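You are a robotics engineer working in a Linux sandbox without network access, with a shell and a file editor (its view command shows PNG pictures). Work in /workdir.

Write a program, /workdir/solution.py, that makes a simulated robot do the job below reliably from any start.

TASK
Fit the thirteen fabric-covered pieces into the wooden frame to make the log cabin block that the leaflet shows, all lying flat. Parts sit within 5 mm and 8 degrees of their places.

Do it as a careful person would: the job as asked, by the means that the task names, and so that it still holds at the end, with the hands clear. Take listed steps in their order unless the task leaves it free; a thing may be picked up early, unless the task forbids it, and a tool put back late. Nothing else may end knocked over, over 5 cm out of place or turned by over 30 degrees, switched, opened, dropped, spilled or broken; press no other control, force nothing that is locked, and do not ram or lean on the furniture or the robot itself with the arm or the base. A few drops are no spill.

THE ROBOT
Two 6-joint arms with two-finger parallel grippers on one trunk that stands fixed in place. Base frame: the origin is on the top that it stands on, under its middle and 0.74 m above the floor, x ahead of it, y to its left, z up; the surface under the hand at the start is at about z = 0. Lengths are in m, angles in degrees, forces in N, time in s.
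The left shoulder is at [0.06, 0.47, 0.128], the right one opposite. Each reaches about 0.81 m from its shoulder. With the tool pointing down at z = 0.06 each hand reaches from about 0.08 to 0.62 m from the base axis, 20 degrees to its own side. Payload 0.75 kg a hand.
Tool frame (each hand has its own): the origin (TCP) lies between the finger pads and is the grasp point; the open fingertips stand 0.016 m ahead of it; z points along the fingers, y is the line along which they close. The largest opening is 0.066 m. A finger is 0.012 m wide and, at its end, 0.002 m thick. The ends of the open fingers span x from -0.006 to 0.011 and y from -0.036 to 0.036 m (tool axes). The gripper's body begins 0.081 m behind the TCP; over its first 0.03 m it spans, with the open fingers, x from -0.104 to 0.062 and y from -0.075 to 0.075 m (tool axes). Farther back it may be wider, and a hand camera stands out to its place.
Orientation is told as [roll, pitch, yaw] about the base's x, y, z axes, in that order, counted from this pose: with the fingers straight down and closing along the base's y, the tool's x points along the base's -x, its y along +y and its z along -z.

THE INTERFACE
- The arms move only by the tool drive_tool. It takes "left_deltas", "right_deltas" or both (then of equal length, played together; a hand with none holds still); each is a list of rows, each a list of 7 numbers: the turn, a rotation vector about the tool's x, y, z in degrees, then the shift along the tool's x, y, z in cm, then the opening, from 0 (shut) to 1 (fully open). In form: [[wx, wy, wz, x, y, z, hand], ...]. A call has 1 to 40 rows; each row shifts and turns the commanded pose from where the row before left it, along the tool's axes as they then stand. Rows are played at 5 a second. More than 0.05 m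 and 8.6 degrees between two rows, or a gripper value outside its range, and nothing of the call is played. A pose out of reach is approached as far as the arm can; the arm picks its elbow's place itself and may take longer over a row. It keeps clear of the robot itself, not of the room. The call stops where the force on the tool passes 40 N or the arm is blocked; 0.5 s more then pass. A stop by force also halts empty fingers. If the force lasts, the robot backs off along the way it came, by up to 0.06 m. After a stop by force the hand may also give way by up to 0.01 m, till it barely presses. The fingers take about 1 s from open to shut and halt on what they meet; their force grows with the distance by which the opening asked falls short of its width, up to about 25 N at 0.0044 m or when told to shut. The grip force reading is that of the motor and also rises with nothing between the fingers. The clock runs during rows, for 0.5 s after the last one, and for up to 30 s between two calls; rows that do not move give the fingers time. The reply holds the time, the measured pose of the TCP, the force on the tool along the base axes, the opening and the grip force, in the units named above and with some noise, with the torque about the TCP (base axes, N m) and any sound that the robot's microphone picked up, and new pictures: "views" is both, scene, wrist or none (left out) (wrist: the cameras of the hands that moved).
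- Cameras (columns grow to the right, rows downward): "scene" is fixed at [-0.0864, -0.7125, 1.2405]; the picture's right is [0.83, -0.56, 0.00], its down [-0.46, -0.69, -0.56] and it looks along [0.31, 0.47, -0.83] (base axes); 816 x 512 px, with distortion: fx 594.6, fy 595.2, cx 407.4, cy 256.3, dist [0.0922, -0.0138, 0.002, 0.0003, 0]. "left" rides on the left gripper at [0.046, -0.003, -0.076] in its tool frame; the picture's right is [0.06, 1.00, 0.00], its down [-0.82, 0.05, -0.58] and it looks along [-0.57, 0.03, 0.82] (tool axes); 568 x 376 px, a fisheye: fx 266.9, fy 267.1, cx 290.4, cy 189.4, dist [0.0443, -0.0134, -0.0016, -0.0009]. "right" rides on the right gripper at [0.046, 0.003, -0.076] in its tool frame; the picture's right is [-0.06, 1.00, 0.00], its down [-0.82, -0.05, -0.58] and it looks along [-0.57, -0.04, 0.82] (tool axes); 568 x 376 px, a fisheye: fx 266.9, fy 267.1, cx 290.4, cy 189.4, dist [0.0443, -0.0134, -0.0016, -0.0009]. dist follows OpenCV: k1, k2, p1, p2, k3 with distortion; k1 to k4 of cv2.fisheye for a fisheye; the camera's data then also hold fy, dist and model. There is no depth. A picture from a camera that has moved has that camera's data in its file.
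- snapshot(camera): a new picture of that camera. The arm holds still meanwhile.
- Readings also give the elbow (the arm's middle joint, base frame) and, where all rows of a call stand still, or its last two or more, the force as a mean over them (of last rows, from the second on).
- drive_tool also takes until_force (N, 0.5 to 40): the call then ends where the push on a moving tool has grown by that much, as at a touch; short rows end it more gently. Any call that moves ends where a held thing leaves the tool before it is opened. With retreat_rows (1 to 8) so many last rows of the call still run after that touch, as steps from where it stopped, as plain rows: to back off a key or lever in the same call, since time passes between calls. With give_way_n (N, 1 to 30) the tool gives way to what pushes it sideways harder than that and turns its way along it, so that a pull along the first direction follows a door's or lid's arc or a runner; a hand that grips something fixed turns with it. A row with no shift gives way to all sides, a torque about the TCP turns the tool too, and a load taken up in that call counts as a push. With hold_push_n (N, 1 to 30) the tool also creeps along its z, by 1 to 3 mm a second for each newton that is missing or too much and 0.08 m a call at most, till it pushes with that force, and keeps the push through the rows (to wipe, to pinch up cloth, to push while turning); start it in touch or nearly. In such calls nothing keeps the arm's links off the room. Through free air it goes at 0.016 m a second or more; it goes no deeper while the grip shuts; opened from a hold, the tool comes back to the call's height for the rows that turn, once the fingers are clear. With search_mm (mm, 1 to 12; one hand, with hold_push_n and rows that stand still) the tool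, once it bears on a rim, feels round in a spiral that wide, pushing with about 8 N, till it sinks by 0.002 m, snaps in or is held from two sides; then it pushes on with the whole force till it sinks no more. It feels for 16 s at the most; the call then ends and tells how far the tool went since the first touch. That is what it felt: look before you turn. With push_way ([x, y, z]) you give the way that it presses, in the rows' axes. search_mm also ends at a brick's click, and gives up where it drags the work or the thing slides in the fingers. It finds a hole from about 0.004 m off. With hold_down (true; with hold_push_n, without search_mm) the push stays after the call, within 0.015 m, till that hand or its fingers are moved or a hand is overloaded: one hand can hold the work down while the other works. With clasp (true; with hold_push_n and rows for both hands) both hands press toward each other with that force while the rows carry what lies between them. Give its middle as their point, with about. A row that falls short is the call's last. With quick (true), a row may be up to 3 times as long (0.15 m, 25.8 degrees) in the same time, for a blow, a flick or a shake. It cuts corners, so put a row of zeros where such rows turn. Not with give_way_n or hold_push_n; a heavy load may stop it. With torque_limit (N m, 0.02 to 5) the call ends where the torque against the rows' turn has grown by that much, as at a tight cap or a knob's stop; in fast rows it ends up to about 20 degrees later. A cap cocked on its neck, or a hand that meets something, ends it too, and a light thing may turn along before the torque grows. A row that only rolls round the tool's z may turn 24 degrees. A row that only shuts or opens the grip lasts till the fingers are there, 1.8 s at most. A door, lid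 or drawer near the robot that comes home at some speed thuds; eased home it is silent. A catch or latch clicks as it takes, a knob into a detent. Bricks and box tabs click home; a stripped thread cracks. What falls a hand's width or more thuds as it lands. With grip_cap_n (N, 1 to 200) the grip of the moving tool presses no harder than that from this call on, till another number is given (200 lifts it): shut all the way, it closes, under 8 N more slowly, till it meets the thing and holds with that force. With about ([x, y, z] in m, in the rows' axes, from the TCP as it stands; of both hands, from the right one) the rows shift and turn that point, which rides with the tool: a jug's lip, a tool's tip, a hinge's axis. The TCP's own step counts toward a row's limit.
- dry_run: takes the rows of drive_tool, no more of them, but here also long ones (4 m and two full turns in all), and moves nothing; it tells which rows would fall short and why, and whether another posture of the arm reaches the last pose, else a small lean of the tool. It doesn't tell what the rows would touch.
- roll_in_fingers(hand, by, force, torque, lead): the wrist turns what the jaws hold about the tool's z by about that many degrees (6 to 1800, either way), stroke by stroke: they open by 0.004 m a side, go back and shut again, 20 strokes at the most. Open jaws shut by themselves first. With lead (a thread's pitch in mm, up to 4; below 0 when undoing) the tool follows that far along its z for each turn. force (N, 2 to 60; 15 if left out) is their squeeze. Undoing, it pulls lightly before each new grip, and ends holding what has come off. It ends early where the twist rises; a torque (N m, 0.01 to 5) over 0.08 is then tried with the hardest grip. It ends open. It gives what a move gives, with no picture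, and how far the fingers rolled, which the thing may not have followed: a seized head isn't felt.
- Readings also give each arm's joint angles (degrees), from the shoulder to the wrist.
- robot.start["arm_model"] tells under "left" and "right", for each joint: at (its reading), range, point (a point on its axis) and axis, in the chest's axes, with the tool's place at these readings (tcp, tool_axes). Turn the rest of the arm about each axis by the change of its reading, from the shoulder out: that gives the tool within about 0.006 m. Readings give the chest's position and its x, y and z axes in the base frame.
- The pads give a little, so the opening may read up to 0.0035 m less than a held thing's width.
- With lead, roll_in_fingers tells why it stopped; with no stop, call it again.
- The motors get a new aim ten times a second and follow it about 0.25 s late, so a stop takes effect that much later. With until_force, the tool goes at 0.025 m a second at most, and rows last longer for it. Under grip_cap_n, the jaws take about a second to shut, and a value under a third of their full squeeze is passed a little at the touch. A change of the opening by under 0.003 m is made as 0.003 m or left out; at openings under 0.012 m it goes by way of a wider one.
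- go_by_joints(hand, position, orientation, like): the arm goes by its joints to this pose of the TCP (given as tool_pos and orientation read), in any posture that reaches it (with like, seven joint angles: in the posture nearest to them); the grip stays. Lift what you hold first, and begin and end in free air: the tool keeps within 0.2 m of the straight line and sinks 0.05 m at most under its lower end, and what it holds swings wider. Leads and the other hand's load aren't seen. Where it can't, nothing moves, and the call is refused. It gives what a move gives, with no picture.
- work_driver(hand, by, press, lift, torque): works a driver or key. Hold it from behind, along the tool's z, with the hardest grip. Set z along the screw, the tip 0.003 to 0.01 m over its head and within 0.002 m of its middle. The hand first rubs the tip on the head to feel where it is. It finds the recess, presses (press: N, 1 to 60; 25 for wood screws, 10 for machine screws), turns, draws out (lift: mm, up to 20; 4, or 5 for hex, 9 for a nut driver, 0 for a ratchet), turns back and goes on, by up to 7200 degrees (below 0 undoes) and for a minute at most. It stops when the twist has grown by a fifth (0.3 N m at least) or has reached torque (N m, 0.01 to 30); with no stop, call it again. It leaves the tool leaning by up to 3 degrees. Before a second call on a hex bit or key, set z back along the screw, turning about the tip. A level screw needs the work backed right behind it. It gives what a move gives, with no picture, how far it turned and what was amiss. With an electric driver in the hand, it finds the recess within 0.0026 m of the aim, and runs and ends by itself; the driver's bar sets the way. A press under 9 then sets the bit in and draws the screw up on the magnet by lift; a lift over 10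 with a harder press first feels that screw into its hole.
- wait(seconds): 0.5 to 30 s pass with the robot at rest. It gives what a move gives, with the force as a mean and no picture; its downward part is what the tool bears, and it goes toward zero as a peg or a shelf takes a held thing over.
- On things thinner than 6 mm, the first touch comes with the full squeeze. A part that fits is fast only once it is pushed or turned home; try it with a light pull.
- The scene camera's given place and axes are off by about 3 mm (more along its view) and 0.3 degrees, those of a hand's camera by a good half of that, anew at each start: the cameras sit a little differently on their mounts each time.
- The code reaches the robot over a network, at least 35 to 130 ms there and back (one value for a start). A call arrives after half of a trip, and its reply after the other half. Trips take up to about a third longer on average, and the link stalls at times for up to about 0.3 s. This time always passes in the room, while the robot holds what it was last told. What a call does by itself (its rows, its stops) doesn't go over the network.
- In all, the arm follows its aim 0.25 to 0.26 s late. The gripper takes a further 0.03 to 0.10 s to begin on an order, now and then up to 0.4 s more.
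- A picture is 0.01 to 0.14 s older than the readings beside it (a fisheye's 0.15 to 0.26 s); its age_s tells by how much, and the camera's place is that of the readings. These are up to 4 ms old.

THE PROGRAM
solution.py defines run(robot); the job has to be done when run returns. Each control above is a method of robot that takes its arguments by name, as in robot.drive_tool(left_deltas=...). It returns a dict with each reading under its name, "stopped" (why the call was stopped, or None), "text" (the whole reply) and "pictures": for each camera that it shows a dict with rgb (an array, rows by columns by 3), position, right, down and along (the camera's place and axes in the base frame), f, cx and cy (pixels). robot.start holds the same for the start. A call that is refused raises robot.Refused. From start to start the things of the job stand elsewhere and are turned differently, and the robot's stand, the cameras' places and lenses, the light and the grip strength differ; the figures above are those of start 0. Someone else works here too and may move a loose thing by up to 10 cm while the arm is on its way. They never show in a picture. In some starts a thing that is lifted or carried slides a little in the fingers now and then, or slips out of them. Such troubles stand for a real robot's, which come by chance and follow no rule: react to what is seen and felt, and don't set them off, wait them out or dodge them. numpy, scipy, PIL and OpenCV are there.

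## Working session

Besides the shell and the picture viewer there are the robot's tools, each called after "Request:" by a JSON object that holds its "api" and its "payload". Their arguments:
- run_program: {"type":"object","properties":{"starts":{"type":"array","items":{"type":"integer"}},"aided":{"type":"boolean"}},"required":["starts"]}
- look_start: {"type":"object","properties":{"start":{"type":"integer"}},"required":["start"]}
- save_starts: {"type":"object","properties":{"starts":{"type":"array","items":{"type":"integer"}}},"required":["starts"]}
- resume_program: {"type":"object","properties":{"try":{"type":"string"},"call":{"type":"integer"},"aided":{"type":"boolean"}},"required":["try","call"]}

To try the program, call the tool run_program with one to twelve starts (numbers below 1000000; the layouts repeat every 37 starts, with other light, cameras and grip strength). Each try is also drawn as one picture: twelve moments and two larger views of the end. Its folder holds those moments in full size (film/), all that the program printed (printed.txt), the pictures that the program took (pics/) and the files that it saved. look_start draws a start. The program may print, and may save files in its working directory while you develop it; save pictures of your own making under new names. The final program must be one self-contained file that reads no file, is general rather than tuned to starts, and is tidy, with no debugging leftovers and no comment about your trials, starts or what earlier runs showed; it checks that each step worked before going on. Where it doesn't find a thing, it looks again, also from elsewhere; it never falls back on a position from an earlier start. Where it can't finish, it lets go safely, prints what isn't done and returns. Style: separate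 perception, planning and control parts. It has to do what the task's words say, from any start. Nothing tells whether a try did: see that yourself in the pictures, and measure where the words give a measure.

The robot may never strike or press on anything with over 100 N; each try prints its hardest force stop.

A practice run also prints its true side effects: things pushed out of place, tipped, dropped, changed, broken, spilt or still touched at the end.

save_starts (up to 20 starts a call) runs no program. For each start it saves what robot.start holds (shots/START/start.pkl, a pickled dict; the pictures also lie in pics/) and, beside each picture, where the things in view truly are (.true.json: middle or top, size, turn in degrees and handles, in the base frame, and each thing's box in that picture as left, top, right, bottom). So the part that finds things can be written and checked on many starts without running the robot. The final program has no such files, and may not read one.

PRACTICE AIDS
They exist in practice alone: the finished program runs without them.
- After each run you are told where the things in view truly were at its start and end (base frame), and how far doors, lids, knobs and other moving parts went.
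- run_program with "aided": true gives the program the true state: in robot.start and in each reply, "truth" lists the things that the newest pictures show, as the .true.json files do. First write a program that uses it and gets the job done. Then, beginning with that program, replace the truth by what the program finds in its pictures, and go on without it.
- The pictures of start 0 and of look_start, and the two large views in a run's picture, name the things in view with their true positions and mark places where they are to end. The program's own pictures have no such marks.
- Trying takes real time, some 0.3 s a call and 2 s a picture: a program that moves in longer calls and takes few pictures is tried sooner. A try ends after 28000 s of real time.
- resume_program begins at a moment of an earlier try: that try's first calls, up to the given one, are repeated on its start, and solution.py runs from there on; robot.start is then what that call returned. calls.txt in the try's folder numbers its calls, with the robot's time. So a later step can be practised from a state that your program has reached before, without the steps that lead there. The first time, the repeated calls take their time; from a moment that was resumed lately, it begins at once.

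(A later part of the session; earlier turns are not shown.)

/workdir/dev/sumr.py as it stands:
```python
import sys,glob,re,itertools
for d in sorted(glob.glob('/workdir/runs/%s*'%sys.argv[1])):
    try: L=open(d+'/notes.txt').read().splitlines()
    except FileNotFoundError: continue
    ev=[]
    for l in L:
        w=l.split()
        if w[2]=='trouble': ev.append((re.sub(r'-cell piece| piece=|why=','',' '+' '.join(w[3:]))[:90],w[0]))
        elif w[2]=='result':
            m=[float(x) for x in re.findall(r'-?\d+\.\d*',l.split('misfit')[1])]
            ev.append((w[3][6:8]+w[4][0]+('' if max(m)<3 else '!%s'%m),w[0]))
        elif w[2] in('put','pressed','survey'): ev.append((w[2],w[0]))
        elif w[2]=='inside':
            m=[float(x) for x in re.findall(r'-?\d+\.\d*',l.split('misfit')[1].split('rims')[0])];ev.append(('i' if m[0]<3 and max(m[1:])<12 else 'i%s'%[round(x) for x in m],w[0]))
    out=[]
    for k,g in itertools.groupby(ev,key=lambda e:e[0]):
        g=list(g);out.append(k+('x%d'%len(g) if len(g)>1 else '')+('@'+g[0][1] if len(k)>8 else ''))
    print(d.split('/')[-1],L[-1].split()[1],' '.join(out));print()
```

Request:
{"api": "run_program", "payload": {"starts": [39,59,40,41,44,45], "aided": true}}

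```text
start 39: the program ran to its end; ended at 1198 s after 724 calls; force stops 0; side effects: none; picture: runs/015_start39/film.png
truly, at the start (base frame, m): block frame middle [0.298, -0.002, 0.01], turned -92.0 degrees; fabric square middle [0.413, 0.296, 0.01], turned -19.0 degrees; fabric square middle [0.307, 0.153, 0.013], turned -96.0 degrees; short fabric log middle [0.218, 0.401, 0.016], turned -22.0 degrees; short fabric log middle [0.262, -0.357, 0.016], turned -90.0 degrees; short fabric log middle [0.204, 0.316, 0.016], turned -71.0 degrees; short fabric log middle [0.318, -0.185, 0.016], turned -90.0 degrees; long fabric log middle [0.008, -0.287, 0.01], turned -88.0 degrees; long fabric log middle [0.172, -0.216, 0.015], turned 116.0 degrees; long fabric log middle [0.426, -0.222, 0.01], turned 94.0 degrees; long fabric log middle [0.157, 0.167, 0.01], turned 95.0 degrees; long fabric log middle [0.262, -0.223, 0.016], turned -90.0 degrees; long fabric log middle [0.281, 0.241, 0.016], turned -8.0 degrees; long fabric log middle [0.467, 0.435, 0.01], turned -118.0 degrees; small design board middle [0.283, 0.294, 0.003], turned -88.0 degrees; large design board middle [0.29, -0.265, 0.003], turned -90.0 degrees
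truly, at the end (base frame, m): block frame middle [0.299, -0.001, 0.01], turned -93.0 degrees; fabric square middle [0.299, -0.001, 0.02], turned -3.0 degrees; fabric square middle [0.298, -0.027, 0.02], turned 177.0 degrees; short fabric log middle [0.272, -0.011, 0.02], turned -93.0 degrees; short fabric log middle [0.286, 0.026, 0.02], turned 177.0 degrees; short fabric log middle [0.325, -0.001, 0.02], turned -93.0 degrees; short fabric log middle [0.296, -0.052, 0.02], turned -3.0 degrees; long fabric log middle [0.248, -0.011, 0.02], turned -93.0 degrees; long fabric log middle [0.289, 0.05, 0.02], turned -3.0 degrees; long fabric log middle [0.35, -0.003, 0.02], turned 87.0 degrees; long fabric log middle [0.296, -0.076, 0.02], turned 177.0 degrees; long fabric log middle [0.223, -0.01, 0.02], turned -93.0 degrees; long fabric log middle [0.291, 0.075, 0.02], turned -3.0 degrees; long fabric log middle [0.374, -0.005, 0.02], turned 87.0 degrees; small design board middle [0.283, 0.294, 0.003], turned -88.0 degrees; yellow t-shirt middle [0.471, -0.572, -0.001], its own corners (two of the hem, then the upper outer ends) [[0.239, -0.409, 0.002], [0.239, -0.742, 0.002], [0.583, -0.754, -0.087], [0.586, -0.323, 0.003]], the middle of its top edge [0.674, -0.575, 0.002], 100% lying open

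start 59: the program ran to its end; ended at 1138 s after 727 calls; force stops 0; side effects: none; picture: runs/015_start59/film.png
truly, at the start (base frame, m): block frame middle [0.338, 0.013, 0.01], turned -91.0 degrees; fabric square middle [0.474, 0.199, 0.01], turned 160.0 degrees; fabric square middle [0.408, -0.261, 0.016], turned -13.0 degrees; short fabric log middle [0.184, 0.238, 0.01], turned -19.0 degrees; short fabric log middle [0.312, -0.357, 0.016], turned -90.0 degrees; short fabric log middle [0.344, 0.16, 0.016], turned 3.0 degrees; short fabric log middle [0.464, -0.147, 0.014], turned -134.0 degrees; long fabric log middle [0.221, -0.336, 0.015], turned 170.0 degrees; long fabric log middle [0.187, -0.153, 0.013], turned -38.0 degrees; long fabric log middle [0.368, -0.32, 0.016], turned -90.0 degrees; long fabric log middle [0.296, 0.376, 0.016], turned -81.0 degrees; long fabric log middle [0.312, -0.223, 0.016], turned -90.0 degrees; long fabric log middle [0.527, 0.373, 0.01], turned 96.0 degrees; long fabric log middle [0.116, 0.332, 0.01], turned -147.0 degrees; large design board middle [0.34, -0.265, 0.003], turned -90.0 degrees; small design board middle [0.34, 0.285, 0.003], turned -90.0 degrees
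truly, at the end (base frame, m): block frame middle [0.338, 0.015, 0.01], turned -92.0 degrees; fabric square middle [0.337, 0.016, 0.02], turned 88.0 degrees; fabric square middle [0.337, -0.011, 0.02], turned 89.0 degrees; short fabric log middle [0.311, 0.003, 0.02], turned -92.0 degrees; short fabric log middle [0.325, 0.041, 0.02], turned -2.0 degrees; short fabric log middle [0.364, 0.014, 0.02], turned -92.0 degrees; short fabric log middle [0.335, -0.036, 0.02], turned 178.0 degrees; long fabric log middle [0.286, 0.003, 0.02], turned 88.0 degrees; long fabric log middle [0.327, 0.066, 0.02], turned 178.0 degrees; long fabric log middle [0.388, 0.014, 0.02], turned -92.0 degrees; long fabric log middle [0.335, -0.061, 0.02], turned 178.0 degrees; long fabric log middle [0.262, 0.004, 0.02], turned -92.0 degrees; long fabric log middle [0.327, 0.09, 0.02], turned -2.0 degrees; long fabric log middle [0.413, 0.012, 0.02], turned 88.0 degrees; large design board middle [0.34, -0.265, 0.003], turned -90.0 degrees; small design board middle [0.34, 0.285, 0.003], turned -90.0 degrees

start 40: the program ran to its end; ended at 984 s after 633 calls; force stops 0; side effects: none; picture: runs/015_start40/film.png
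truly, at the start (base frame, m): block frame middle [0.319, 0.045, 0.01], turned -91.0 degrees; fabric square middle [0.393, 0.344, 0.016], turned 146.0 degrees; fabric square middle [0.406, -0.173, 0.016], turned 68.0 degrees; short fabric log middle [0.176, 0.296, 0.01], turned -161.0 degrees; short fabric log middle [0.301, -0.306, 0.016], turned -89.0 degrees; short fabric log middle [0.427, 0.274, 0.014], turned 115.0 degrees; short fabric log middle [0.324, -0.183, 0.016], turned -38.0 degrees; long fabric log middle [0.206, -0.388, 0.01], turned -58.0 degrees; long fabric log middle [0.204, -0.162, 0.015], turned 31.0 degrees; long fabric log middle [0.475, -0.13, 0.01], turned 93.0 degrees; long fabric log middle [0.512, 0.451, 0.01], turned 72.0 degrees; long fabric log middle [0.14, -0.034, 0.01], turned -77.0 degrees; long fabric log middle [0.479, 0.028, 0.01], turned -86.0 degrees; long fabric log middle [0.26, 0.372, 0.016], turned -85.0 degrees; large design board middle [0.328, -0.213, 0.003], turned -89.0 degrees; small design board middle [0.327, 0.307, 0.003], turned -85.0 degrees
truly, at the end (base frame, m): block frame middle [0.321, 0.044, 0.01], turned -91.0 degrees; fabric square middle [0.322, 0.045, 0.02], turned 0.0 degrees; fabric square middle [0.321, 0.019, 0.02], turned 89.0 degrees; short fabric log middle [0.295, 0.032, 0.02], turned 89.0 degrees; short fabric log middle [0.308, 0.07, 0.02], turned -1.0 degrees; short fabric log middle [0.347, 0.043, 0.02], turned 89.0 degrees; short fabric log middle [0.32, -0.007, 0.02], turned -1.0 degrees; long fabric log middle [0.27, 0.032, 0.02], turned -91.0 degrees; long fabric log middle [0.309, 0.095, 0.02], turned 179.0 degrees; long fabric log middle [0.372, 0.044, 0.02], turned 89.0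 degrees; long fabric log middle [0.32, -0.031, 0.02], turned -1.0 degrees; long fabric log middle [0.245, 0.032, 0.02], turned -91.0 degrees; long fabric log middle [0.31, 0.12, 0.02], turned 179.0 degrees; long fabric log middle [0.396, 0.043, 0.02], turned -91.0 degrees; small design board middle [0.326, 0.307, 0.003], turned -85.0 degrees; yellow t-shirt middle [0.521, -0.522, -0.001], its own corners (two of the hem, then the upper outer ends) [[0.29, -0.358, 0.002], [0.29, -0.692, 0.002], [0.634, -0.704, -0.087], [0.636, -0.273, 0.003]], the middle of its top edge [0.724, -0.525, 0.002], 100% lying open

start 41: the program ran to its end; ended at 1278 s after 777 calls; force stops 0; side effects: none; picture: runs/015_start41/film.png
truly, at the start (base frame, m): block frame middle [0.322, -0.032, 0.01], turned -93.0 degrees; fabric square middle [0.166, 0.088, 0.01], turned -41.0 degrees; fabric square middle [0.423, -0.318, 0.016], turned 97.0 degrees; short fabric log middle [0.483, 0.248, 0.01], turned -43.0 degrees; short fabric log middle [0.321, -0.407, 0.016], turned -91.0 degrees; short fabric log middle [0.34, 0.155, 0.016], turned -90.0 degrees; short fabric log middle [0.435, -0.202, 0.016], turned -14.0 degrees; long fabric log middle [0.131, -0.221, 0.01], turned -1.0 degrees; long fabric log middle [0.224, -0.279, 0.015], turned 168.0 degrees; long fabric log middle [0.378, -0.37, 0.016], turned -91.0 degrees; long fabric log middle [0.418, 0.33, 0.016], turned -2.0 degrees; long fabric log middle [0.317, -0.243, 0.016], turned -85.0 degrees; long fabric log middle [0.396, 0.193, 0.016], turned -90.0 degrees; long fabric log middle [0.221, 0.351, 0.01], turned 75.0 degrees; large design board middle [0.35, -0.315, 0.003], turned -91.0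 degrees; small design board middle [0.34, 0.235, 0.003], turned -90.0 degrees
truly, at the end (base frame, m): block frame middle [0.318, -0.169, 0.01], turned -68.0 degrees; fabric square middle [0.317, -0.169, 0.02], turned -159.0 degrees; fabric square middle [0.327, -0.193, 0.02], turned 23.0 degrees; short fabric log middle [0.298, -0.19, 0.02], turned -68.0 degrees; short fabric log middle [0.296, -0.15, 0.02], turned -158.0 degrees; short fabric log middle [0.342, -0.159, 0.02], turned -68.0 degrees; short fabric log middle [0.337, -0.216, 0.02], turned 22.0 degrees; long fabric log middle [0.275, -0.199, 0.02], turned 112.0 degrees; long fabric log middle [0.286, -0.127, 0.02], turned 22.0 degrees; long fabric log middle [0.364, -0.149, 0.02], turned 112.0 degrees; long fabric log middle [0.346, -0.238, 0.02], turned -158.0 degrees; long fabric log middle [0.253, -0.209, 0.02], turned -67.0 degrees; long fabric log middle [0.278, -0.103, 0.02], turned 22.0 degrees; long fabric log middle [0.387, -0.139, 0.02], turned -68.0 degrees; large design board middle [0.386, -0.403, 0.003], turned -72.0 degrees; small design board middle [0.34, 0.235, 0.003], turned -90.0 degrees

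start 44: the program ran to its end; ended at 1080 s after 688 calls; force stops 0; side effects: none; picture: runs/015_start44/film.png
truly, at the start (base frame, m): block frame middle [0.33, 0.06, 0.01], turned -90.0 degrees; fabric square middle [0.153, 0.105, 0.01], turned -162.0 degrees; fabric square middle [0.485, -0.096, 0.014], turned -122.0 degrees; short fabric log middle [0.477, 0.295, 0.01], turned 62.0 degrees; short fabric log middle [0.336, -0.315, 0.016], turned -89.0 degrees; short fabric log middle [0.23, 0.253, 0.013], turned 115.0 degrees; short fabric log middle [0.391, -0.142, 0.016], turned -89.0 degrees; long fabric log middle [0.148, -0.163, 0.01], turned 121.0 degrees; long fabric log middle [0.14, -0.315, 0.01], turned -93.0 degrees; long fabric log middle [0.485, -0.216, 0.015], turned -23.0 degrees; long fabric log middle [0.349, 0.453, 0.016], turned -8.0 degrees; long fabric log middle [0.335, -0.18, 0.016], turned -89.0 degrees; long fabric log middle [0.394, 0.263, 0.016], turned -93.0 degrees; long fabric log middle [0.212, 0.351, 0.014], turned -175.0 degrees; large design board middle [0.363, -0.222, 0.003], turned -89.0 degrees; small design board middle [0.34, 0.335, 0.003], turned -90.0 degrees
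truly, at the end (base frame, m): block frame middle [0.331, 0.06, 0.01], turned -91.0 degrees; fabric square middle [0.332, 0.061, 0.02], turned -91.0 degrees; fabric square middle [0.33, 0.034, 0.02], turned -91.0 degrees; short fabric log middle [0.305, 0.049, 0.02], turned -91.0 degrees; short fabric log middle [0.318, 0.087, 0.02], turned 179.0 degrees; short fabric log middle [0.357, 0.061, 0.02], turned 89.0 degrees; short fabric log middle [0.332, 0.01, 0.02], turned 179.0 degrees; long fabric log middle [0.28, 0.048, 0.02], turned 89.0 degrees; long fabric log middle [0.319, 0.111, 0.02], turned -1.0 degrees; long fabric log middle [0.382, 0.06, 0.02], turned 89.0 degrees; long fabric log middle [0.331, -0.015, 0.02], turned 179.0 degrees; long fabric log middle [0.256, 0.049, 0.02], turned -91.0 degrees; long fabric log middle [0.32, 0.136, 0.02], turned 179.0 degrees; long fabric log middle [0.407, 0.059, 0.02], turned -91.0 degrees; small design board middle [0.34, 0.335, 0.003], turned -90.0 degrees; yellow t-shirt middle [0.521, -0.522, -0.001], its own corners (two of the hem, then the upper outer ends) [[0.289, -0.359, 0.002], [0.289, -0.692, 0.002], [0.633, -0.704, -0.087], [0.636, -0.273, 0.003]], the middle of its top edge [0.724, -0.525, 0.002], 100% lying open

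start 45: the program ran to its end; ended at 1135 s after 729 calls; force stops 0; side effects: none; picture: runs/015_start45/film.png
truly, at the start (base frame, m): block frame middle [0.35, -0.05, 0.01], turned -88.0 degrees; fabric square middle [0.303, 0.212, 0.016], turned 4.0 degrees; fabric square middle [0.112, -0.138, 0.01], turned -58.0 degrees; short fabric log middle [0.153, 0.106, 0.01], turned -12.0 degrees; short fabric log middle [0.31, -0.408, 0.016], turned -87.0 degrees; short fabric log middle [0.14, 0.186, 0.01], turned 163.0 degrees; short fabric log middle [0.42, -0.258, 0.016], turned 90.0 degrees; long fabric log middle [0.257, -0.432, 0.016], turned 108.0 degrees; long fabric log middle [0.256, -0.309, 0.016], turned 92.0 degrees; long fabric log middle [0.364, -0.368, 0.016], turned -87.0 degrees; long fabric log middle [0.467, 0.31, 0.014], turned 157.0 degrees; long fabric log middle [0.303, -0.274, 0.016], turned -87.0 degrees; long fabric log middle [0.453, 0.189, 0.014], turned 71.0 degrees; long fabric log middle [0.267, 0.428, 0.01], turned 6.0 degrees; large design board middle [0.333, -0.315, 0.003], turned -87.0 degrees; small design board middle [0.351, 0.226, 0.003], turned -91.0 degrees
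truly, at the end (base frame, m): block frame middle [0.351, -0.047, 0.01], turned -89.0 degrees; fabric square middle [0.351, -0.047, 0.02], turned -89.0 degrees; fabric square middle [0.35, -0.074, 0.02], turned 91.0 degrees; short fabric log middle [0.325, -0.06, 0.02], turned 91.0 degrees; short fabric log middle [0.339, -0.021, 0.02], turned 1.0 degrees; short fabric log middle [0.377, -0.046, 0.02], turned -89.0 degrees; short fabric log middle [0.351, -0.098, 0.02], turned -179.0 degrees; long fabric log middle [0.3, -0.062, 0.02], turned 91.0 degrees; long fabric log middle [0.337, 0.003, 0.02], turned -179.0 degrees; long fabric log middle [0.401, -0.046, 0.02], turned -89.0 degrees; long fabric log middle [0.352, -0.123, 0.02], turned 1.0 degrees; long fabric log middle [0.275, -0.062, 0.02], turned -89.0 degrees; long fabric log middle [0.336, 0.028, 0.02], turned 1.0 degrees; long fabric log middle [0.426, -0.046, 0.02], turned -89.0 degrees; large design board middle [0.333, -0.315, 0.003], turned -87.0 degrees; yellow t-shirt middle [0.521, -0.622, -0.001], its own corners (two of the hem, then the upper outer ends) [[0.289, -0.459, 0.002], [0.289, -0.792, 0.002], [0.633, -0.804, -0.087], [0.636, -0.373, 0.003]], the middle of its top edge [0.724, -0.625, 0.002], 100% lying open
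```

```bash
cd /workdir; python3 dev/sumr.py 015; ls runs/015_start41; wc -l src/*.py
```

```text
015_start39 t1186 survey i bl7 blue 6 it no longer lies under the hand@90 blue 6 it is not where it was expected@96 survey i bl6 i pi6 put i[3, 0, 0]@250 pi5 i pu5 i pu4 yellow 4 it sits askew in the fingers@353 put i[1, 12, 7]@397 ye4 i ye3 i te3 i te2 i wh2 i wh1 put i re1 bl7 bl6 pi5 pu4 bl6 pi5

015_start40 t973 survey i bl7 i bl6 i pi6 i pi5 i pu5![3.1, -1.1, -0.5]@232 put i pu4 put i ye4 i ye3 i te3 put i[3, 13, 13]@471 te2 i wh2 i wh1 i re1 pi5x2

015_start41 t1272 survey blue 7 it no longer lies under the hand@48 blue 7 it is not where it was expected@54 survey blue 7 it sits askew in the fingers@102 putx2 blue 7 the frame is not where it was@135 survey i bl7 put i bl6 i pi6 put i pi5 i pu5 i pu4 i ye4 i ye3 put i te3 i te2 put i wh2 i wh1 red 1 it needs another grip@693 i re1 bl6 pi6 te2 pi6 pu4 te2

015_start44 t1071 survey blue 7 it no longer lies under the hand@45 blue 7 it is not where it was expected@51 survey i bl7 i bl6 i pi6 i pi5 i pu5 put i pu4 i ye4 i ye3 i te3 put i te2 i wh2 i wh1 i re1![3.0, -0.1, 0.0]@628 bl7 pi5 bl7 pi5

015_start45 t1124 survey put i bl7 i bl6 i pi6 put i pi5 i pu5 i pu4 i ye4 i ye3 put i te3 i[1, 13, 13]@528 te2 i wh2 i wh1 put i re1 bl7 bl6 pi5

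015_start59 t1127 survey blue 7 it sits askew in the fingers@49 put i bl7 i bl6 i pi6 put i pi5 i pu5 purple 4 stopped in row 7 (right hand): the held thing left the tool; the commanded pose i@265 survey purple 4 stopped in row 10 (right hand): the held thing left the tool; the commanded pose @318 survey i pu4 i ye4 i ye3 i te3 put i te2 i wh2 i wh1 i[4, 8, 8]@670 re1 pi5 bl7 pi5

calls.txt
film
film.png
log.pkl
n043_piece.jpg
n048_near.jpg
n054_piece.jpg
n095_piece.jpg
n097_near.jpg
n118_piece.jpg
n121_near.jpg
n125_held.jpg
n128_frame.jpg
n128_held.jpg
n178_piece.jpg
n181_near.jpg
n185_held.jpg
n188_frame.jpg
n188_held.jpg
n190_frame.jpg
n190_held.jpg
n203_frame.jpg
n203_held.jpg
n210_frame.jpg
n210_home.jpg
n217_piece.jpg
n220_near.jpg
n224_held.jpg
n239_piece.jpg
n243_near.jpg
n247_held.jpg
n250_frame.jpg
n250_held.jpg
n252_frame.jpg
n252_held.jpg
n262_frame.jpg
n262_held.jpg
n269_frame.jpg
n269_home.jpg
n274_piece.jpg
n276_near.jpg
n280_held.jpg
n283_frame.jpg
n283_held.jpg
n285_frame.jpg
n285_held.jpg
n292_frame.jpg
n292_held.jpg
n299_frame.jpg
n299_home.jpg
n306_piece.jpg
n311_near.jpg
n316_held.jpg
n330_piece.jpg
n335_near.jpg
n340_held.jpg
n343_frame.jpg
n343_held.jpg
n345_frame.jpg
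n345_held.jpg
n359_frame.jpg
n359_held.jpg
n366_frame.jpg
n366_home.jpg
n371_piece.jpg
n373_near.jpg
n377_held.jpg
n381_frame.jpg
n381_held.jpg
n383_frame.jpg
n383_held.jpg
n395_frame.jpg
n395_held.jpg
n402_frame.jpg
n402_home.jpg
n408_piece.jpg
n410_near.jpg
n414_held.jpg
n417_frame.jpg
n417_held.jpg
n419_frame.jpg
n419_held.jpg
n428_frame.jpg
n428_held.jpg
n435_frame.jpg
n435_home.jpg
n440_piece.jpg
n443_near.jpg
n447_held.jpg
n450_frame.jpg
n450_held.jpg
n452_frame.jpg
n452_held.jpg
n460_frame.jpg
n460_held.jpg
n467_frame.jpg
n467_home.jpg
n472_piece.jpg
n474_near.jpg
n478_held.jpg
n481_frame.jpg
n481_held.jpg
n483_frame.jpg
n483_held.jpg
n493_frame.jpg
n493_held.jpg
n500_frame.jpg
n500_home.jpg
n507_piece.jpg
n509_near.jpg
n513_held.jpg
n527_piece.jpg
n529_near.jpg
n533_held.jpg
n536_frame.jpg
n536_held.jpg
n538_frame.jpg
n538_held.jpg
n550_frame.jpg
n550_held.jpg
n557_frame.jpg
n557_home.jpg
n563_piece.jpg
n565_near.jpg
n569_held.jpg
n572_frame.jpg
n572_held.jpg
n574_frame.jpg
n574_held.jpg
n582_frame.jpg
n582_held.jpg
n589_frame.jpg
n589_home.jpg
n596_piece.jpg
n599_near.jpg
n604_held.jpg
n621_piece.jpg
n623_near.jpg
n627_held.jpg
n630_frame.jpg
n630_held.jpg
n632_frame.jpg
n632_held.jpg
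n643_frame.jpg
n643_held.jpg
n650_frame.jpg
n650_home.jpg
n655_piece.jpg
n658_near.jpg
n663_held.jpg
n666_frame.jpg
n666_held.jpg
n668_frame.jpg
n668_held.jpg
n680_frame.jpg
n680_held.jpg
n687_frame.jpg
n687_home.jpg
n693_piece.jpg
n698_piece.jpg
n703_near.jpg
n707_held.jpg
n710_frame.jpg
n710_held.jpg
n712_frame.jpg
n712_held.jpg
n722_frame.jpg
n722_held.jpg
n729_frame.jpg
n729_home.jpg
n737_frame.jpg
n737_home.jpg
n742_frame.jpg
n742_home.jpg
n747_frame.jpg
n747_home.jpg
n752_frame.jpg
n752_home.jpg
n760_frame.jpg
n760_home.jpg
n765_frame.jpg
n765_home.jpg
n770_frame.jpg
n770_home.jpg
n775_frame.jpg
n775_home.jpg
notes.txt
pics
printed.txt
said.txt
solution.py
  104 src/a_geom.py
  152 src/b_cam.py
  245 src/c_colour.py
  404 src/d_block.py
  130 src/e_model.py
  348 src/f_plan.py
  170 src/g_arm.py
  341 src/h_job.py
 1894 total
```

```bash
cd /workdir; cat src/h_job.py
```

```text
# ---------------------------------------------------------------------------
# Control: the job
# ---------------------------------------------------------------------------

# The fingers read less than the first opening on a piece that is on its side, and more than the second on one askew.
SIDE_GRIP, SQUARE_GRIP = 21 * MM, 24.1 * MM


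def note(*args, **kw):
    pass


class Job:
    def __init__(self, robot):
        self.scene = Scene()
        self.arms = {side: Arm(robot, side, self.scene) for side in ("left", "right")}
        self.reaches = {side: arm.reach for side, arm in self.arms.items()}
        self.arms_agree, self.in_work = False, None
        for side, arm in self.arms.items():
            arm.develop(robot.start["pictures"][side])

    def park(self, arm):
        goal = viewpoint(arm.kinematics.sign, *PARKING)
        if np.linalg.norm(goal[:3, 3] - arm.tool[:3, 3]) > 0.05 and not arm.travel(goal):
            raise Trouble("no clear way to park an arm")

    def use(self, side):
        """The arm on that side, with the other one out of its way."""
        self.park(self.arms["right" if side == "left" else "left"])
        return self.arms[side]

    def match_origins(self, views):
        """Makes both arms count the grid's cells from the same one, by the frame that both see."""
        left, right = (find_frame(views[side], frame_boxes()) for side in ("left", "right"))
        self.arms_agree = left is not None and right is not None
        if self.arms_agree:
            self.scene.base = flattened(self.arms["left"].calibration.base)
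            shift = np.round((left - right)[:3, 3] / GRID_PITCH) * GRID_PITCH
            self.arms["right"].calibration.shift_origin(shift)
            for view in views["right"]:
                view.pose = shifted(view.pose, shift)

    def survey(self):
        """Looks over the table, and again from elsewhere if something is missing."""
        views = {side: [] for side in self.arms}
        for viewpoints in VIEWPOINTS:
            for side in self.arms:
                arm = self.use(side)
                arm.opening = FULL_OPENING
                views[side] += [arm.look() for spot in viewpoints if arm.travel(viewpoint(arm.kinematics.sign, *spot))]
            if not self.arms_agree:
                self.match_origins(views)
            if self.arms_agree and self.scene.take_stock(views["left"] + views["right"]):
                break
        note("survey", scene=self.scene)

    def examine(self, piece, views):
        """Measures a piece where it should lie, and forgets that place if it isn't there."""
        scene = self.scene
        if np.linalg.norm(piece.pose[:2, 3] - scene.frame[:2, 3]) < FRAME_INNER * 0.7:
            scene.track_frame(views, [piece.box.placed(piece.pose)])
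        if not scene.measure(piece, views):
            piece.forget()
            raise Trouble("it is not where it was expected")

    def approach(self, piece):
        """Brings the best arm above the piece, measures the piece from two sides and notes its print."""
        for grip in itertools.islice(plan_grips(self.scene, self.reaches, piece), 25):
            arm, expected = self.use(grip.side), turned_about(piece.pose, grip.quarters)
            tool = grip.tool(piece, expected)
            above = arm.reach.first_viewpoint(tool)
            arm.opening = FULL_OPENING
            opening = grip.opening(piece, expected, self.scene.neighbours(piece))
            if arm.travel(arm.reach.second_viewpoint(above, piece), None, [above, lifted(tool), tool], opening):
                note("plan", piece=str(piece), grip=grip)
                views = [arm.look()]
                arm.move(above)
                views.append(arm.look())
                piece.pose = expected
                self.examine(piece, views)
                piece.pose = piece.turned_like(piece.pose, expected)
                piece.known_print = top_print(views[1], piece.box.placed(piece.pose))
                return arm, grip
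        piece.forget()
        raise Trouble("no arm reaches it")

    def look_at_hand(self, arm, piece, over_frame=False):
        """Measures how the piece sits in the fingers, and where the frame is."""
        view, scene = arm.look(), self.scene
        tracked = not over_frame or scene.track_frame([view], [piece.box.placed(arm.tool @ arm.held)])
        likeness, where = fit_held(view, piece, arm.tool @ arm.held, scene.neighbours(piece))
        note("held", views=[view], fit=Fit(where, None, likeness, 0), boxes=[piece.box], guess=arm.tool @ arm.held, tool=arm.tool, others=scene.neighbours(piece))
        if not arm.grips or likeness < KNOWN_AGAIN:
            raise Trouble("it does not sit in the fingers as it should")
        arm.held = without_roll(inverse(arm.tool) @ where, -Z)
        return tracked

    def grip_target(self, piece, grip, opening):
        """The tool's pose for a grip, raised so that the fingertips stay off the frame and the fitted pieces."""
        tool = grip.tool(piece, piece.pose)
        tips = transform(tool, fingertips(opening + MM))
        rise = max(0.0, top_height(self.scene.block(self.scene.frame), tips) + MM - tips[:, 2].min())
        if rise > 4.5 * MM:
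            raise Trouble("there is no room for the fingers beside it")
        return shifted(tool, Z * rise)

    def reach_round(self, arm, piece, grip):
        """Lowers the open fingers round a piece, with a last look from just above it."""
        neighbours = self.scene.neighbours(piece)
        opening = grip.opening(piece, piece.pose, neighbours)
        tool = self.grip_target(piece, grip, opening)
        if arm.reach.visit_cost([tool]) == np.inf:
            raise Trouble("it needs another grip")
        arm.opening, near = opening, shifted(tool, Z * 18 * MM)
        arm.follow(eased_line(arm.tool, lifted(tool)) + eased_line(lifted(tool), near), rest=0)
        arm.settle(near, 1.5 * MM, DEG)
        view = arm.look()
        likeness, where = track_print(view, piece.box.placed(piece.pose), piece.known_print, [2 * MM, 2 * MM, 0, 0, 0, 2 * DEG])
        note("near", views=[view], fit=Fit(where, None, likeness, 0), boxes=[piece.box], guess=piece.pose, others=neighbours)
        if likeness < KNOWN_AGAIN:
            raise Trouble("it no longer lies under the hand")
        piece.pose = where
        tool = self.grip_target(piece, grip, opening)
        arm.settle(shifted(tool, Z * 18 * MM), 2 * MM, 1.5 * DEG, 2)
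        arm.move(tool, rest=0)
        arm.settle(tool, 1.5 * MM, DEG, 2)
        return tool

    def pick(self, arm, piece, grip):
        tool = self.reach_round(arm, piece, grip)
        arm.set_opening(0)
        if arm.gap > SQUARE_GRIP:
            arm.play(arm.still_rows(3))
        note("shut", gap=arm.gap, miss=difference(arm.tool, tool))
        if not arm.grips or arm.gap > CELL + 7 * MM:
            raise Trouble("the fingers did not shut on its sides")
        piece.pose = grip.gripped(piece, piece.pose)
        held = inverse(arm.tool) @ piece.pose
        along = unit(held[:3, 0] * (1, 0, 1))
        arm.held = pose(held[:3, 3] * (1, 0, 1), np.column_stack([along, Y, np.cross(along, Y)]))
        arm.move(lifted(tool))
        if arm.gap > SQUARE_GRIP:
            raise Trouble("it sits askew in the fingers")
        if piece.on_side != (arm.gap < SIDE_GRIP):
            piece.on_side = not piece.on_side
            raise Trouble("it is another way up than it seemed")
        self.look_at_hand(arm, piece)

    def let_go(self, arm, piece):
        arm.set_opening(max(arm.gap + 5 * MM, CELL + 6 * MM))
        if arm.held is not None:
            piece.pose, arm.held = without_roll(arm.tool @ arm.held), None
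            if piece.on_side:
                piece.on_side = False
                arm.move(arm.tool @ pose(-Z * 25 * MM), rest=0)
        arm.rise()

    def put_down(self, arm, piece, places=()):
        """Puts the held piece at the first of these places that the arm reaches, or else back where it was."""
        for place in itertools.chain(itertools.islice(places, 25), [piece.pose]):
            tool = place @ inverse(arm.held)
            if arm.travel(lifted(tool), load_points(piece, arm.held), [tool]):
                arm.move(shifted(tool, Z * 22 * MM), rest=0)
                arm.settle(shifted(tool, Z * 22 * MM), 2 * MM, DEG, 2)
                arm.move(shifted(tool, Z * 4 * MM), rest=0)
                arm.slide(shifted(tool, Z * 4 * MM), tool)
                note("put down", miss=difference(arm.tool, tool), at=np.round(place[:3, 3] / MM))
                return self.let_go(arm, piece)
        raise Trouble("there is no place to put it down")

    def hand_over(self, arm, piece):
        """Puts the held piece down where either arm can get a better grip on it."""
        piece.handovers += 1
        self.put_down(arm, piece, resting_places(self.scene, self.reaches, arm.side, piece, arm.held))

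    def try_insertion(self, arm, piece, quarters):
        """Works the held piece into its slot; backs out again and returns False if it doesn't go in."""
        scene = self.scene

        def tools():
            return [turned_about(step, quarters) @ inverse(arm.held) for step in insertion_poses(scene, piece)]

        arm.move(tools()[0])
        self.look_at_hand(arm, piece, over_frame=True)
        above, dipped, pushed, level = tools()
        arm.settle(above, tries=5)
        note("step", k="above", end=above, arm=arm, piece=piece)
        arm.follow(slow_line(above, dipped), rest=0)
        arm.settle(dipped, 1.5 * MM, DEG, 4)
        note("step", k="dipped", end=dipped, arm=arm, piece=piece)
        if arm.tool[2, 3] < dipped[2, 3] + 2.5 * MM:
            beside, home = seating_poses(scene, piece, level @ arm.held, arm.held)
            arm.slide(dipped, pushed, most=2 * MM)
            note("step", k="pushed", end=pushed, arm=arm, piece=piece)
            arm.slide(pushed, level)
            note("step", k="level", end=level, arm=arm, piece=piece)
            arm.slide(level, beside, scene.slot(piece)[:3, 1], within=3.5 * MM, most=4 * MM)
            note("step", k="beside", end=beside, arm=arm, piece=piece)
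            arm.slide(beside, home, most=6 * MM)
            note("step", k="home", end=home, arm=arm, piece=piece)
            arm.play(arm.still_rows(1))
            self.look_at_hand(arm, piece, over_frame=True)
            note("inside", misfit=np.round(np.array(scene.misfit(piece, arm.tool @ arm.held)) / MM, 1), rims=scene.rims(piece))
            if scene.is_inside(piece, arm.tool @ arm.held):
                return True
        arm.follow(slow_line(arm.tool, at_height(arm.tool, above[2, 3] + 3 * MM), 2.5 * MM), touching=True)
        self.look_at_hand(arm, piece, over_frame=True)
        return False

    def insert(self, arm, piece):
        """Puts the held piece into its slot if it can; returns whether it did."""
        scene = self.scene
        depth = PIECE_HEIGHT / 2 - transform(inverse(arm.held), Z * FINGERTIP)[2]
        if piece.on_side or not 3 * MM < depth < 12 * MM:
            return False
        for _, quarters in placings(scene, arm.reach, piece, arm.held):
            steps = [turned_about(step, quarters) @ inverse(arm.held) for step in insertion_poses(scene, piece)]
            if arm.travel(at_height(steps[0], TRAVEL_HEIGHT + 10 * MM), load_points(piece, arm.held), steps[1::2]):
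                if not self.look_at_hand(arm, piece, over_frame=True):
                    self.put_down(arm, piece)
                    piece.pose = None
                    raise Trouble("the frame is not where it was")
                if not any(self.try_insertion(arm, piece, quarters) for _ in range(3)):
                    return False
                self.let_go(arm, piece)
                piece.pose = turned_about(scene.slot(piece), quarters)
                self.inspect(arm, piece)
                return True
        return False

    def inspect(self, arm, piece):
        arm.set_opening(FULL_OPENING)
        first = arm.look()
        if not arm.travel(arm.reach.second_viewpoint(arm.tool, piece)):
            raise Trouble("it could not be seen from a second place")
        self.examine(piece, [first, arm.look()])

    def press_home(self, piece):
        for side, tool in pressing_poses(self.scene, self.reaches, piece)[:8]:
            arm = self.use(side)
            if arm.travel(at_height(tool, TRAVEL_HEIGHT), onward=[tool]):
                arm.set_opening(0)
                above = shifted(tool, Z * 24 * MM)
                arm.move(above)
                arm.settle(above, 1.5 * MM, DEG)
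                arm.follow(slow_line(above, tool), touching=True)
                note("pressed", miss=difference(arm.tool, tool))
                arm.move(at_height(tool, TRAVEL_HEIGHT))
                piece.pose = piece.turned_like(self.scene.slot(piece), piece.pose)
                return self.inspect(arm, piece)

    def attempt(self, piece):
        scene = self.scene
        if piece.pose is None:
            self.survey()
        if piece.pose is None:
            raise Trouble("it was not found")
        arm, grip = self.approach(piece)
        if not scene.is_inside(piece, piece.pose) or piece.pressed and not scene.is_down(piece, piece.pose, SEATED):
            piece.pressed = False
            self.pick(arm, piece, grip)
            if not (grip.direct and self.insert(arm, piece)):
                return self.hand_over(arm, piece)
        for _ in range(2):
            if scene.is_inside(piece, piece.pose) and not scene.is_down(piece, piece.pose, FLUSH):
                piece.pressed = True
                self.press_home(piece)
        note("result", piece=str(piece), misfit=np.round(np.array(scene.misfit(piece, piece.pose)) / MM, 1))
        piece.fitted = scene.is_down(piece, piece.pose, SEATED)

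    def free_hands(self):
        """Puts down what is held, opens the hands and lifts them."""
        piece = self.in_work
        for arm in self.arms.values():
            if arm.held is not None:
                arm.play(arm.still_rows(4))
                if arm.grips:
                    arm.rise()
                    self.hand_over(arm, piece)
                else:
                    piece.pose = arm.held = None
            if arm.opening == 0:
                self.let_go(arm, piece)
            arm.rise()

    def fit(self, piece):
        """Fits one piece, recovering from what goes wrong; returns whether it is in."""
        self.in_work = piece
        for _ in range(12):
            try:
                self.free_hands()
                self.attempt(piece)
            except Trouble as trouble:
                print(f"Trying again with the {piece}: {trouble}.")
                note("trouble", piece=str(piece), why=str(trouble))
            if piece.fitted:
                return True
        return False

    def check_block(self):
        """Looks over the finished block, and takes every piece that seems out of place for a loose one."""
        scene, views = self.scene, []
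        for side in self.arms:
            arm = self.use(side)
            views += [arm.look() for spot in block_viewpoints(scene, arm.kinematics.sign) if arm.travel(spot)]
        if not scene.track_frame(views):
            self.survey()
        amiss = []
        for piece in scene.pieces:
            piece.pose, piece.fitted = scene.slot(piece), False
            if not scene.lies_home(piece, best_views(views, piece.pose, 2)):
                amiss.append(piece)
            piece.fitted = True
        for piece in amiss:
            piece.fitted = False

    def build(self):
        """Fits the pieces in the leaflet's order, and goes over those again that the check finds amiss."""
        for round_ in range(3):
            if not all(self.fit(piece) for piece in self.scene.loose):
                return
            if round_ < 2:
                self.check_block()
            if not self.scene.loose:
                return

    def finish(self):
        self.free_hands()
        for arm in self.arms.values():
            self.park(arm)


def run(robot):
    job = Job(robot)
    for step in (job.build, job.finish):
        try:
            step()
        except Trouble as trouble:
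            print(f"Could not go on: {trouble}.")
    if job.scene.loose:
        print("Not fitted:", ", ".join(map(str, job.scene.loose)))
```

```bash
cd /workdir; dev/show 015_start41 0 200 | cut -c1-260 | head -120; cat runs/015_start41/printed.txt | head -30
```

```text
38 t49 find frame q0.94 [312. -24.] -3.6
38 t49 find frame q0.88 [337. -23.] -3.5
38 t49 find frame q0.95 [312. -23.] -3.5
38 t49 find leaflet q0.97 [512. -37.] 3.0
38 t49 survey missing []
40 t82 plan blue 7 left direct 0 lean 0 along 0.00 twist 0 roll 0
43 t84 piece q0.95 n230 g11 [ 0.5 -0.1 -0.2|-2.18 -0.13 -0.16] c0.97 l0.97
48 t91 near q0.05 n0 g1 [-1.4  1.5 -0.0|-0.00  0.00 -0.18]
48 t91 trouble piece=blue 7 why=it no longer lies under the hand
51 t96 plan blue 7 left direct 0 lean 0 along 0.00 twist 0 roll 0
54 t98 piece q0.00 n0 g11 [-0.6 -5.0 21.8| 0.57  3.49 -0.10] c0.00 l0.05
54 t98 trouble piece=blue 7 why=it is not where it was expected
90 t146 find frame q0.97 [312. -23.] -3.4
90 t146 find leaflet q0.92 [512. -37.] 3.0
90 t146 survey missing []
92 t174 plan blue 7 left direct 0 lean 16 along 0.20 twist -40 roll 0
95 t177 piece q1.00 n269 g11 [ 0.4  0.5  0.3| 2.47  0.43  0.16] c0.97 l0.97
97 t179 near q0.97 n0 g1 [ 0.1 -0.1 -0.0| 0.00  0.00 -0.02]
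101 t185 shut gap=0.0256 [ 0.5 -1.5 -0.2|-0.04 -0.40 -0.30]
102 t187 trouble piece=blue 7 why=it sits askew in the fingers
109 t206 put down [-1.9 -1.4  1.2|-0.09 -0.28 -0.48] at=[162. -14.  10.]
115 t224 plan blue 7 right direct 1 lean -16 along 0.00 twist 0 roll 0
118 t226 piece q0.94 n226 g11 [ 0.4 -3.0  0.7| 1.94  0.20 -0.13] c0.98 l0.96
121 t231 near q0.96 n0 g1 [-0.0 -0.1 -0.0|-0.00  0.00 -0.05]
123 t233 shut gap=0.0234 [-0.2 -0.8 -0.5| 0.05  0.09 -0.23]
125 t236 held q0.95 n0 g1 [ 0.1  0.0 -0.0| 0.08 -0.27  0.21] hand [-0.3  0.0 18.2|-0.11 15.78 -0.19]
128 t239 frame q0.00 n0 g1 [-0.2 -0.0  0.0| 0.00  0.00  0.02]
128 t239 held q0.94 n0 g1 [ 0.1  0.1  0.1| 0.08  0.09 -0.03] hand [-0.4  0.1 18.1|-0.04 15.87 -0.17]
133 t247 put down [ 0.1  0.6  1.0|-0.16  0.06 -0.16] at=[162. -15.  10.]
135 t251 trouble piece=blue 7 why=the frame is not where it was
173 t306 find frame q0.89 [ 307. -160.] 22.8
173 t306 find leaflet q0.92 [512. -37.] 2.9
173 t306 survey missing []
175 t335 plan blue 7 right direct 1 lean -8 along 0.00 twist 0 roll 0
178 t337 piece q0.93 n229 g11 [ 0.1  0.1 -0.9| 1.45  0.20 -0.01] c0.96 l0.95
181 t341 near q0.97 n0 g1 [ 0.0 -0.1 -0.0| 0.00  0.00  0.02]
183 t344 shut gap=0.0234 [-0.5 -0.2 -0.7|-0.23  0.01 -0.06]
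185 t346 held q0.95 n0 g1 [-0.6 -0.0 -0.1| 0.05  0.02 -0.06] hand [ 0.6 -0.0 17.8|-0.05  7.79  0.07]
188 t355 frame q0.87 n71 g1 [-0.3  0.4 -0.0|-0.03 -0.01 -0.09]
188 t355 held q0.94 n0 g1 [-0.5 -0.2 -2.1| 0.20  1.26  0.03] hand [ 1.4 -0.2 19.9|-0.20  9.05  0.05]
190 t356 frame q0.92 n57 g1 [ 0.1 -0.3 -0.1|-0.02 -0.01  0.25]
190 t356 held q0.94 n0 g1 [-0.1  0.0  0.1| 0.18  0.00  0.02] hand [ 1.5 -0.2 19.8|-0.19  9.05  0.03]
195 t364 step above [-0.5  0.1  0.0| 0.01  0.29  0.01] F[-5.  8. -3.]
197 t369 step dipped [ 0.4 -0.8 -0.6| 0.04 -0.24  0.29] F[ 1. -3.  3.]
198 t371 step pushed [-3.3 -0.7 -0.3| 0.05  0.06 -0.02] F[-7. 12. -3.]
199 t373 step level [-3.1 -0.9 -0.5| 0.08  0.20  0.34] F[  4. -10.  -1.]
200 t375 step beside [ 0.1 -2.2 -1.3|-0.42 -0.29 -0.01] F[  6. -13.   1.]
```

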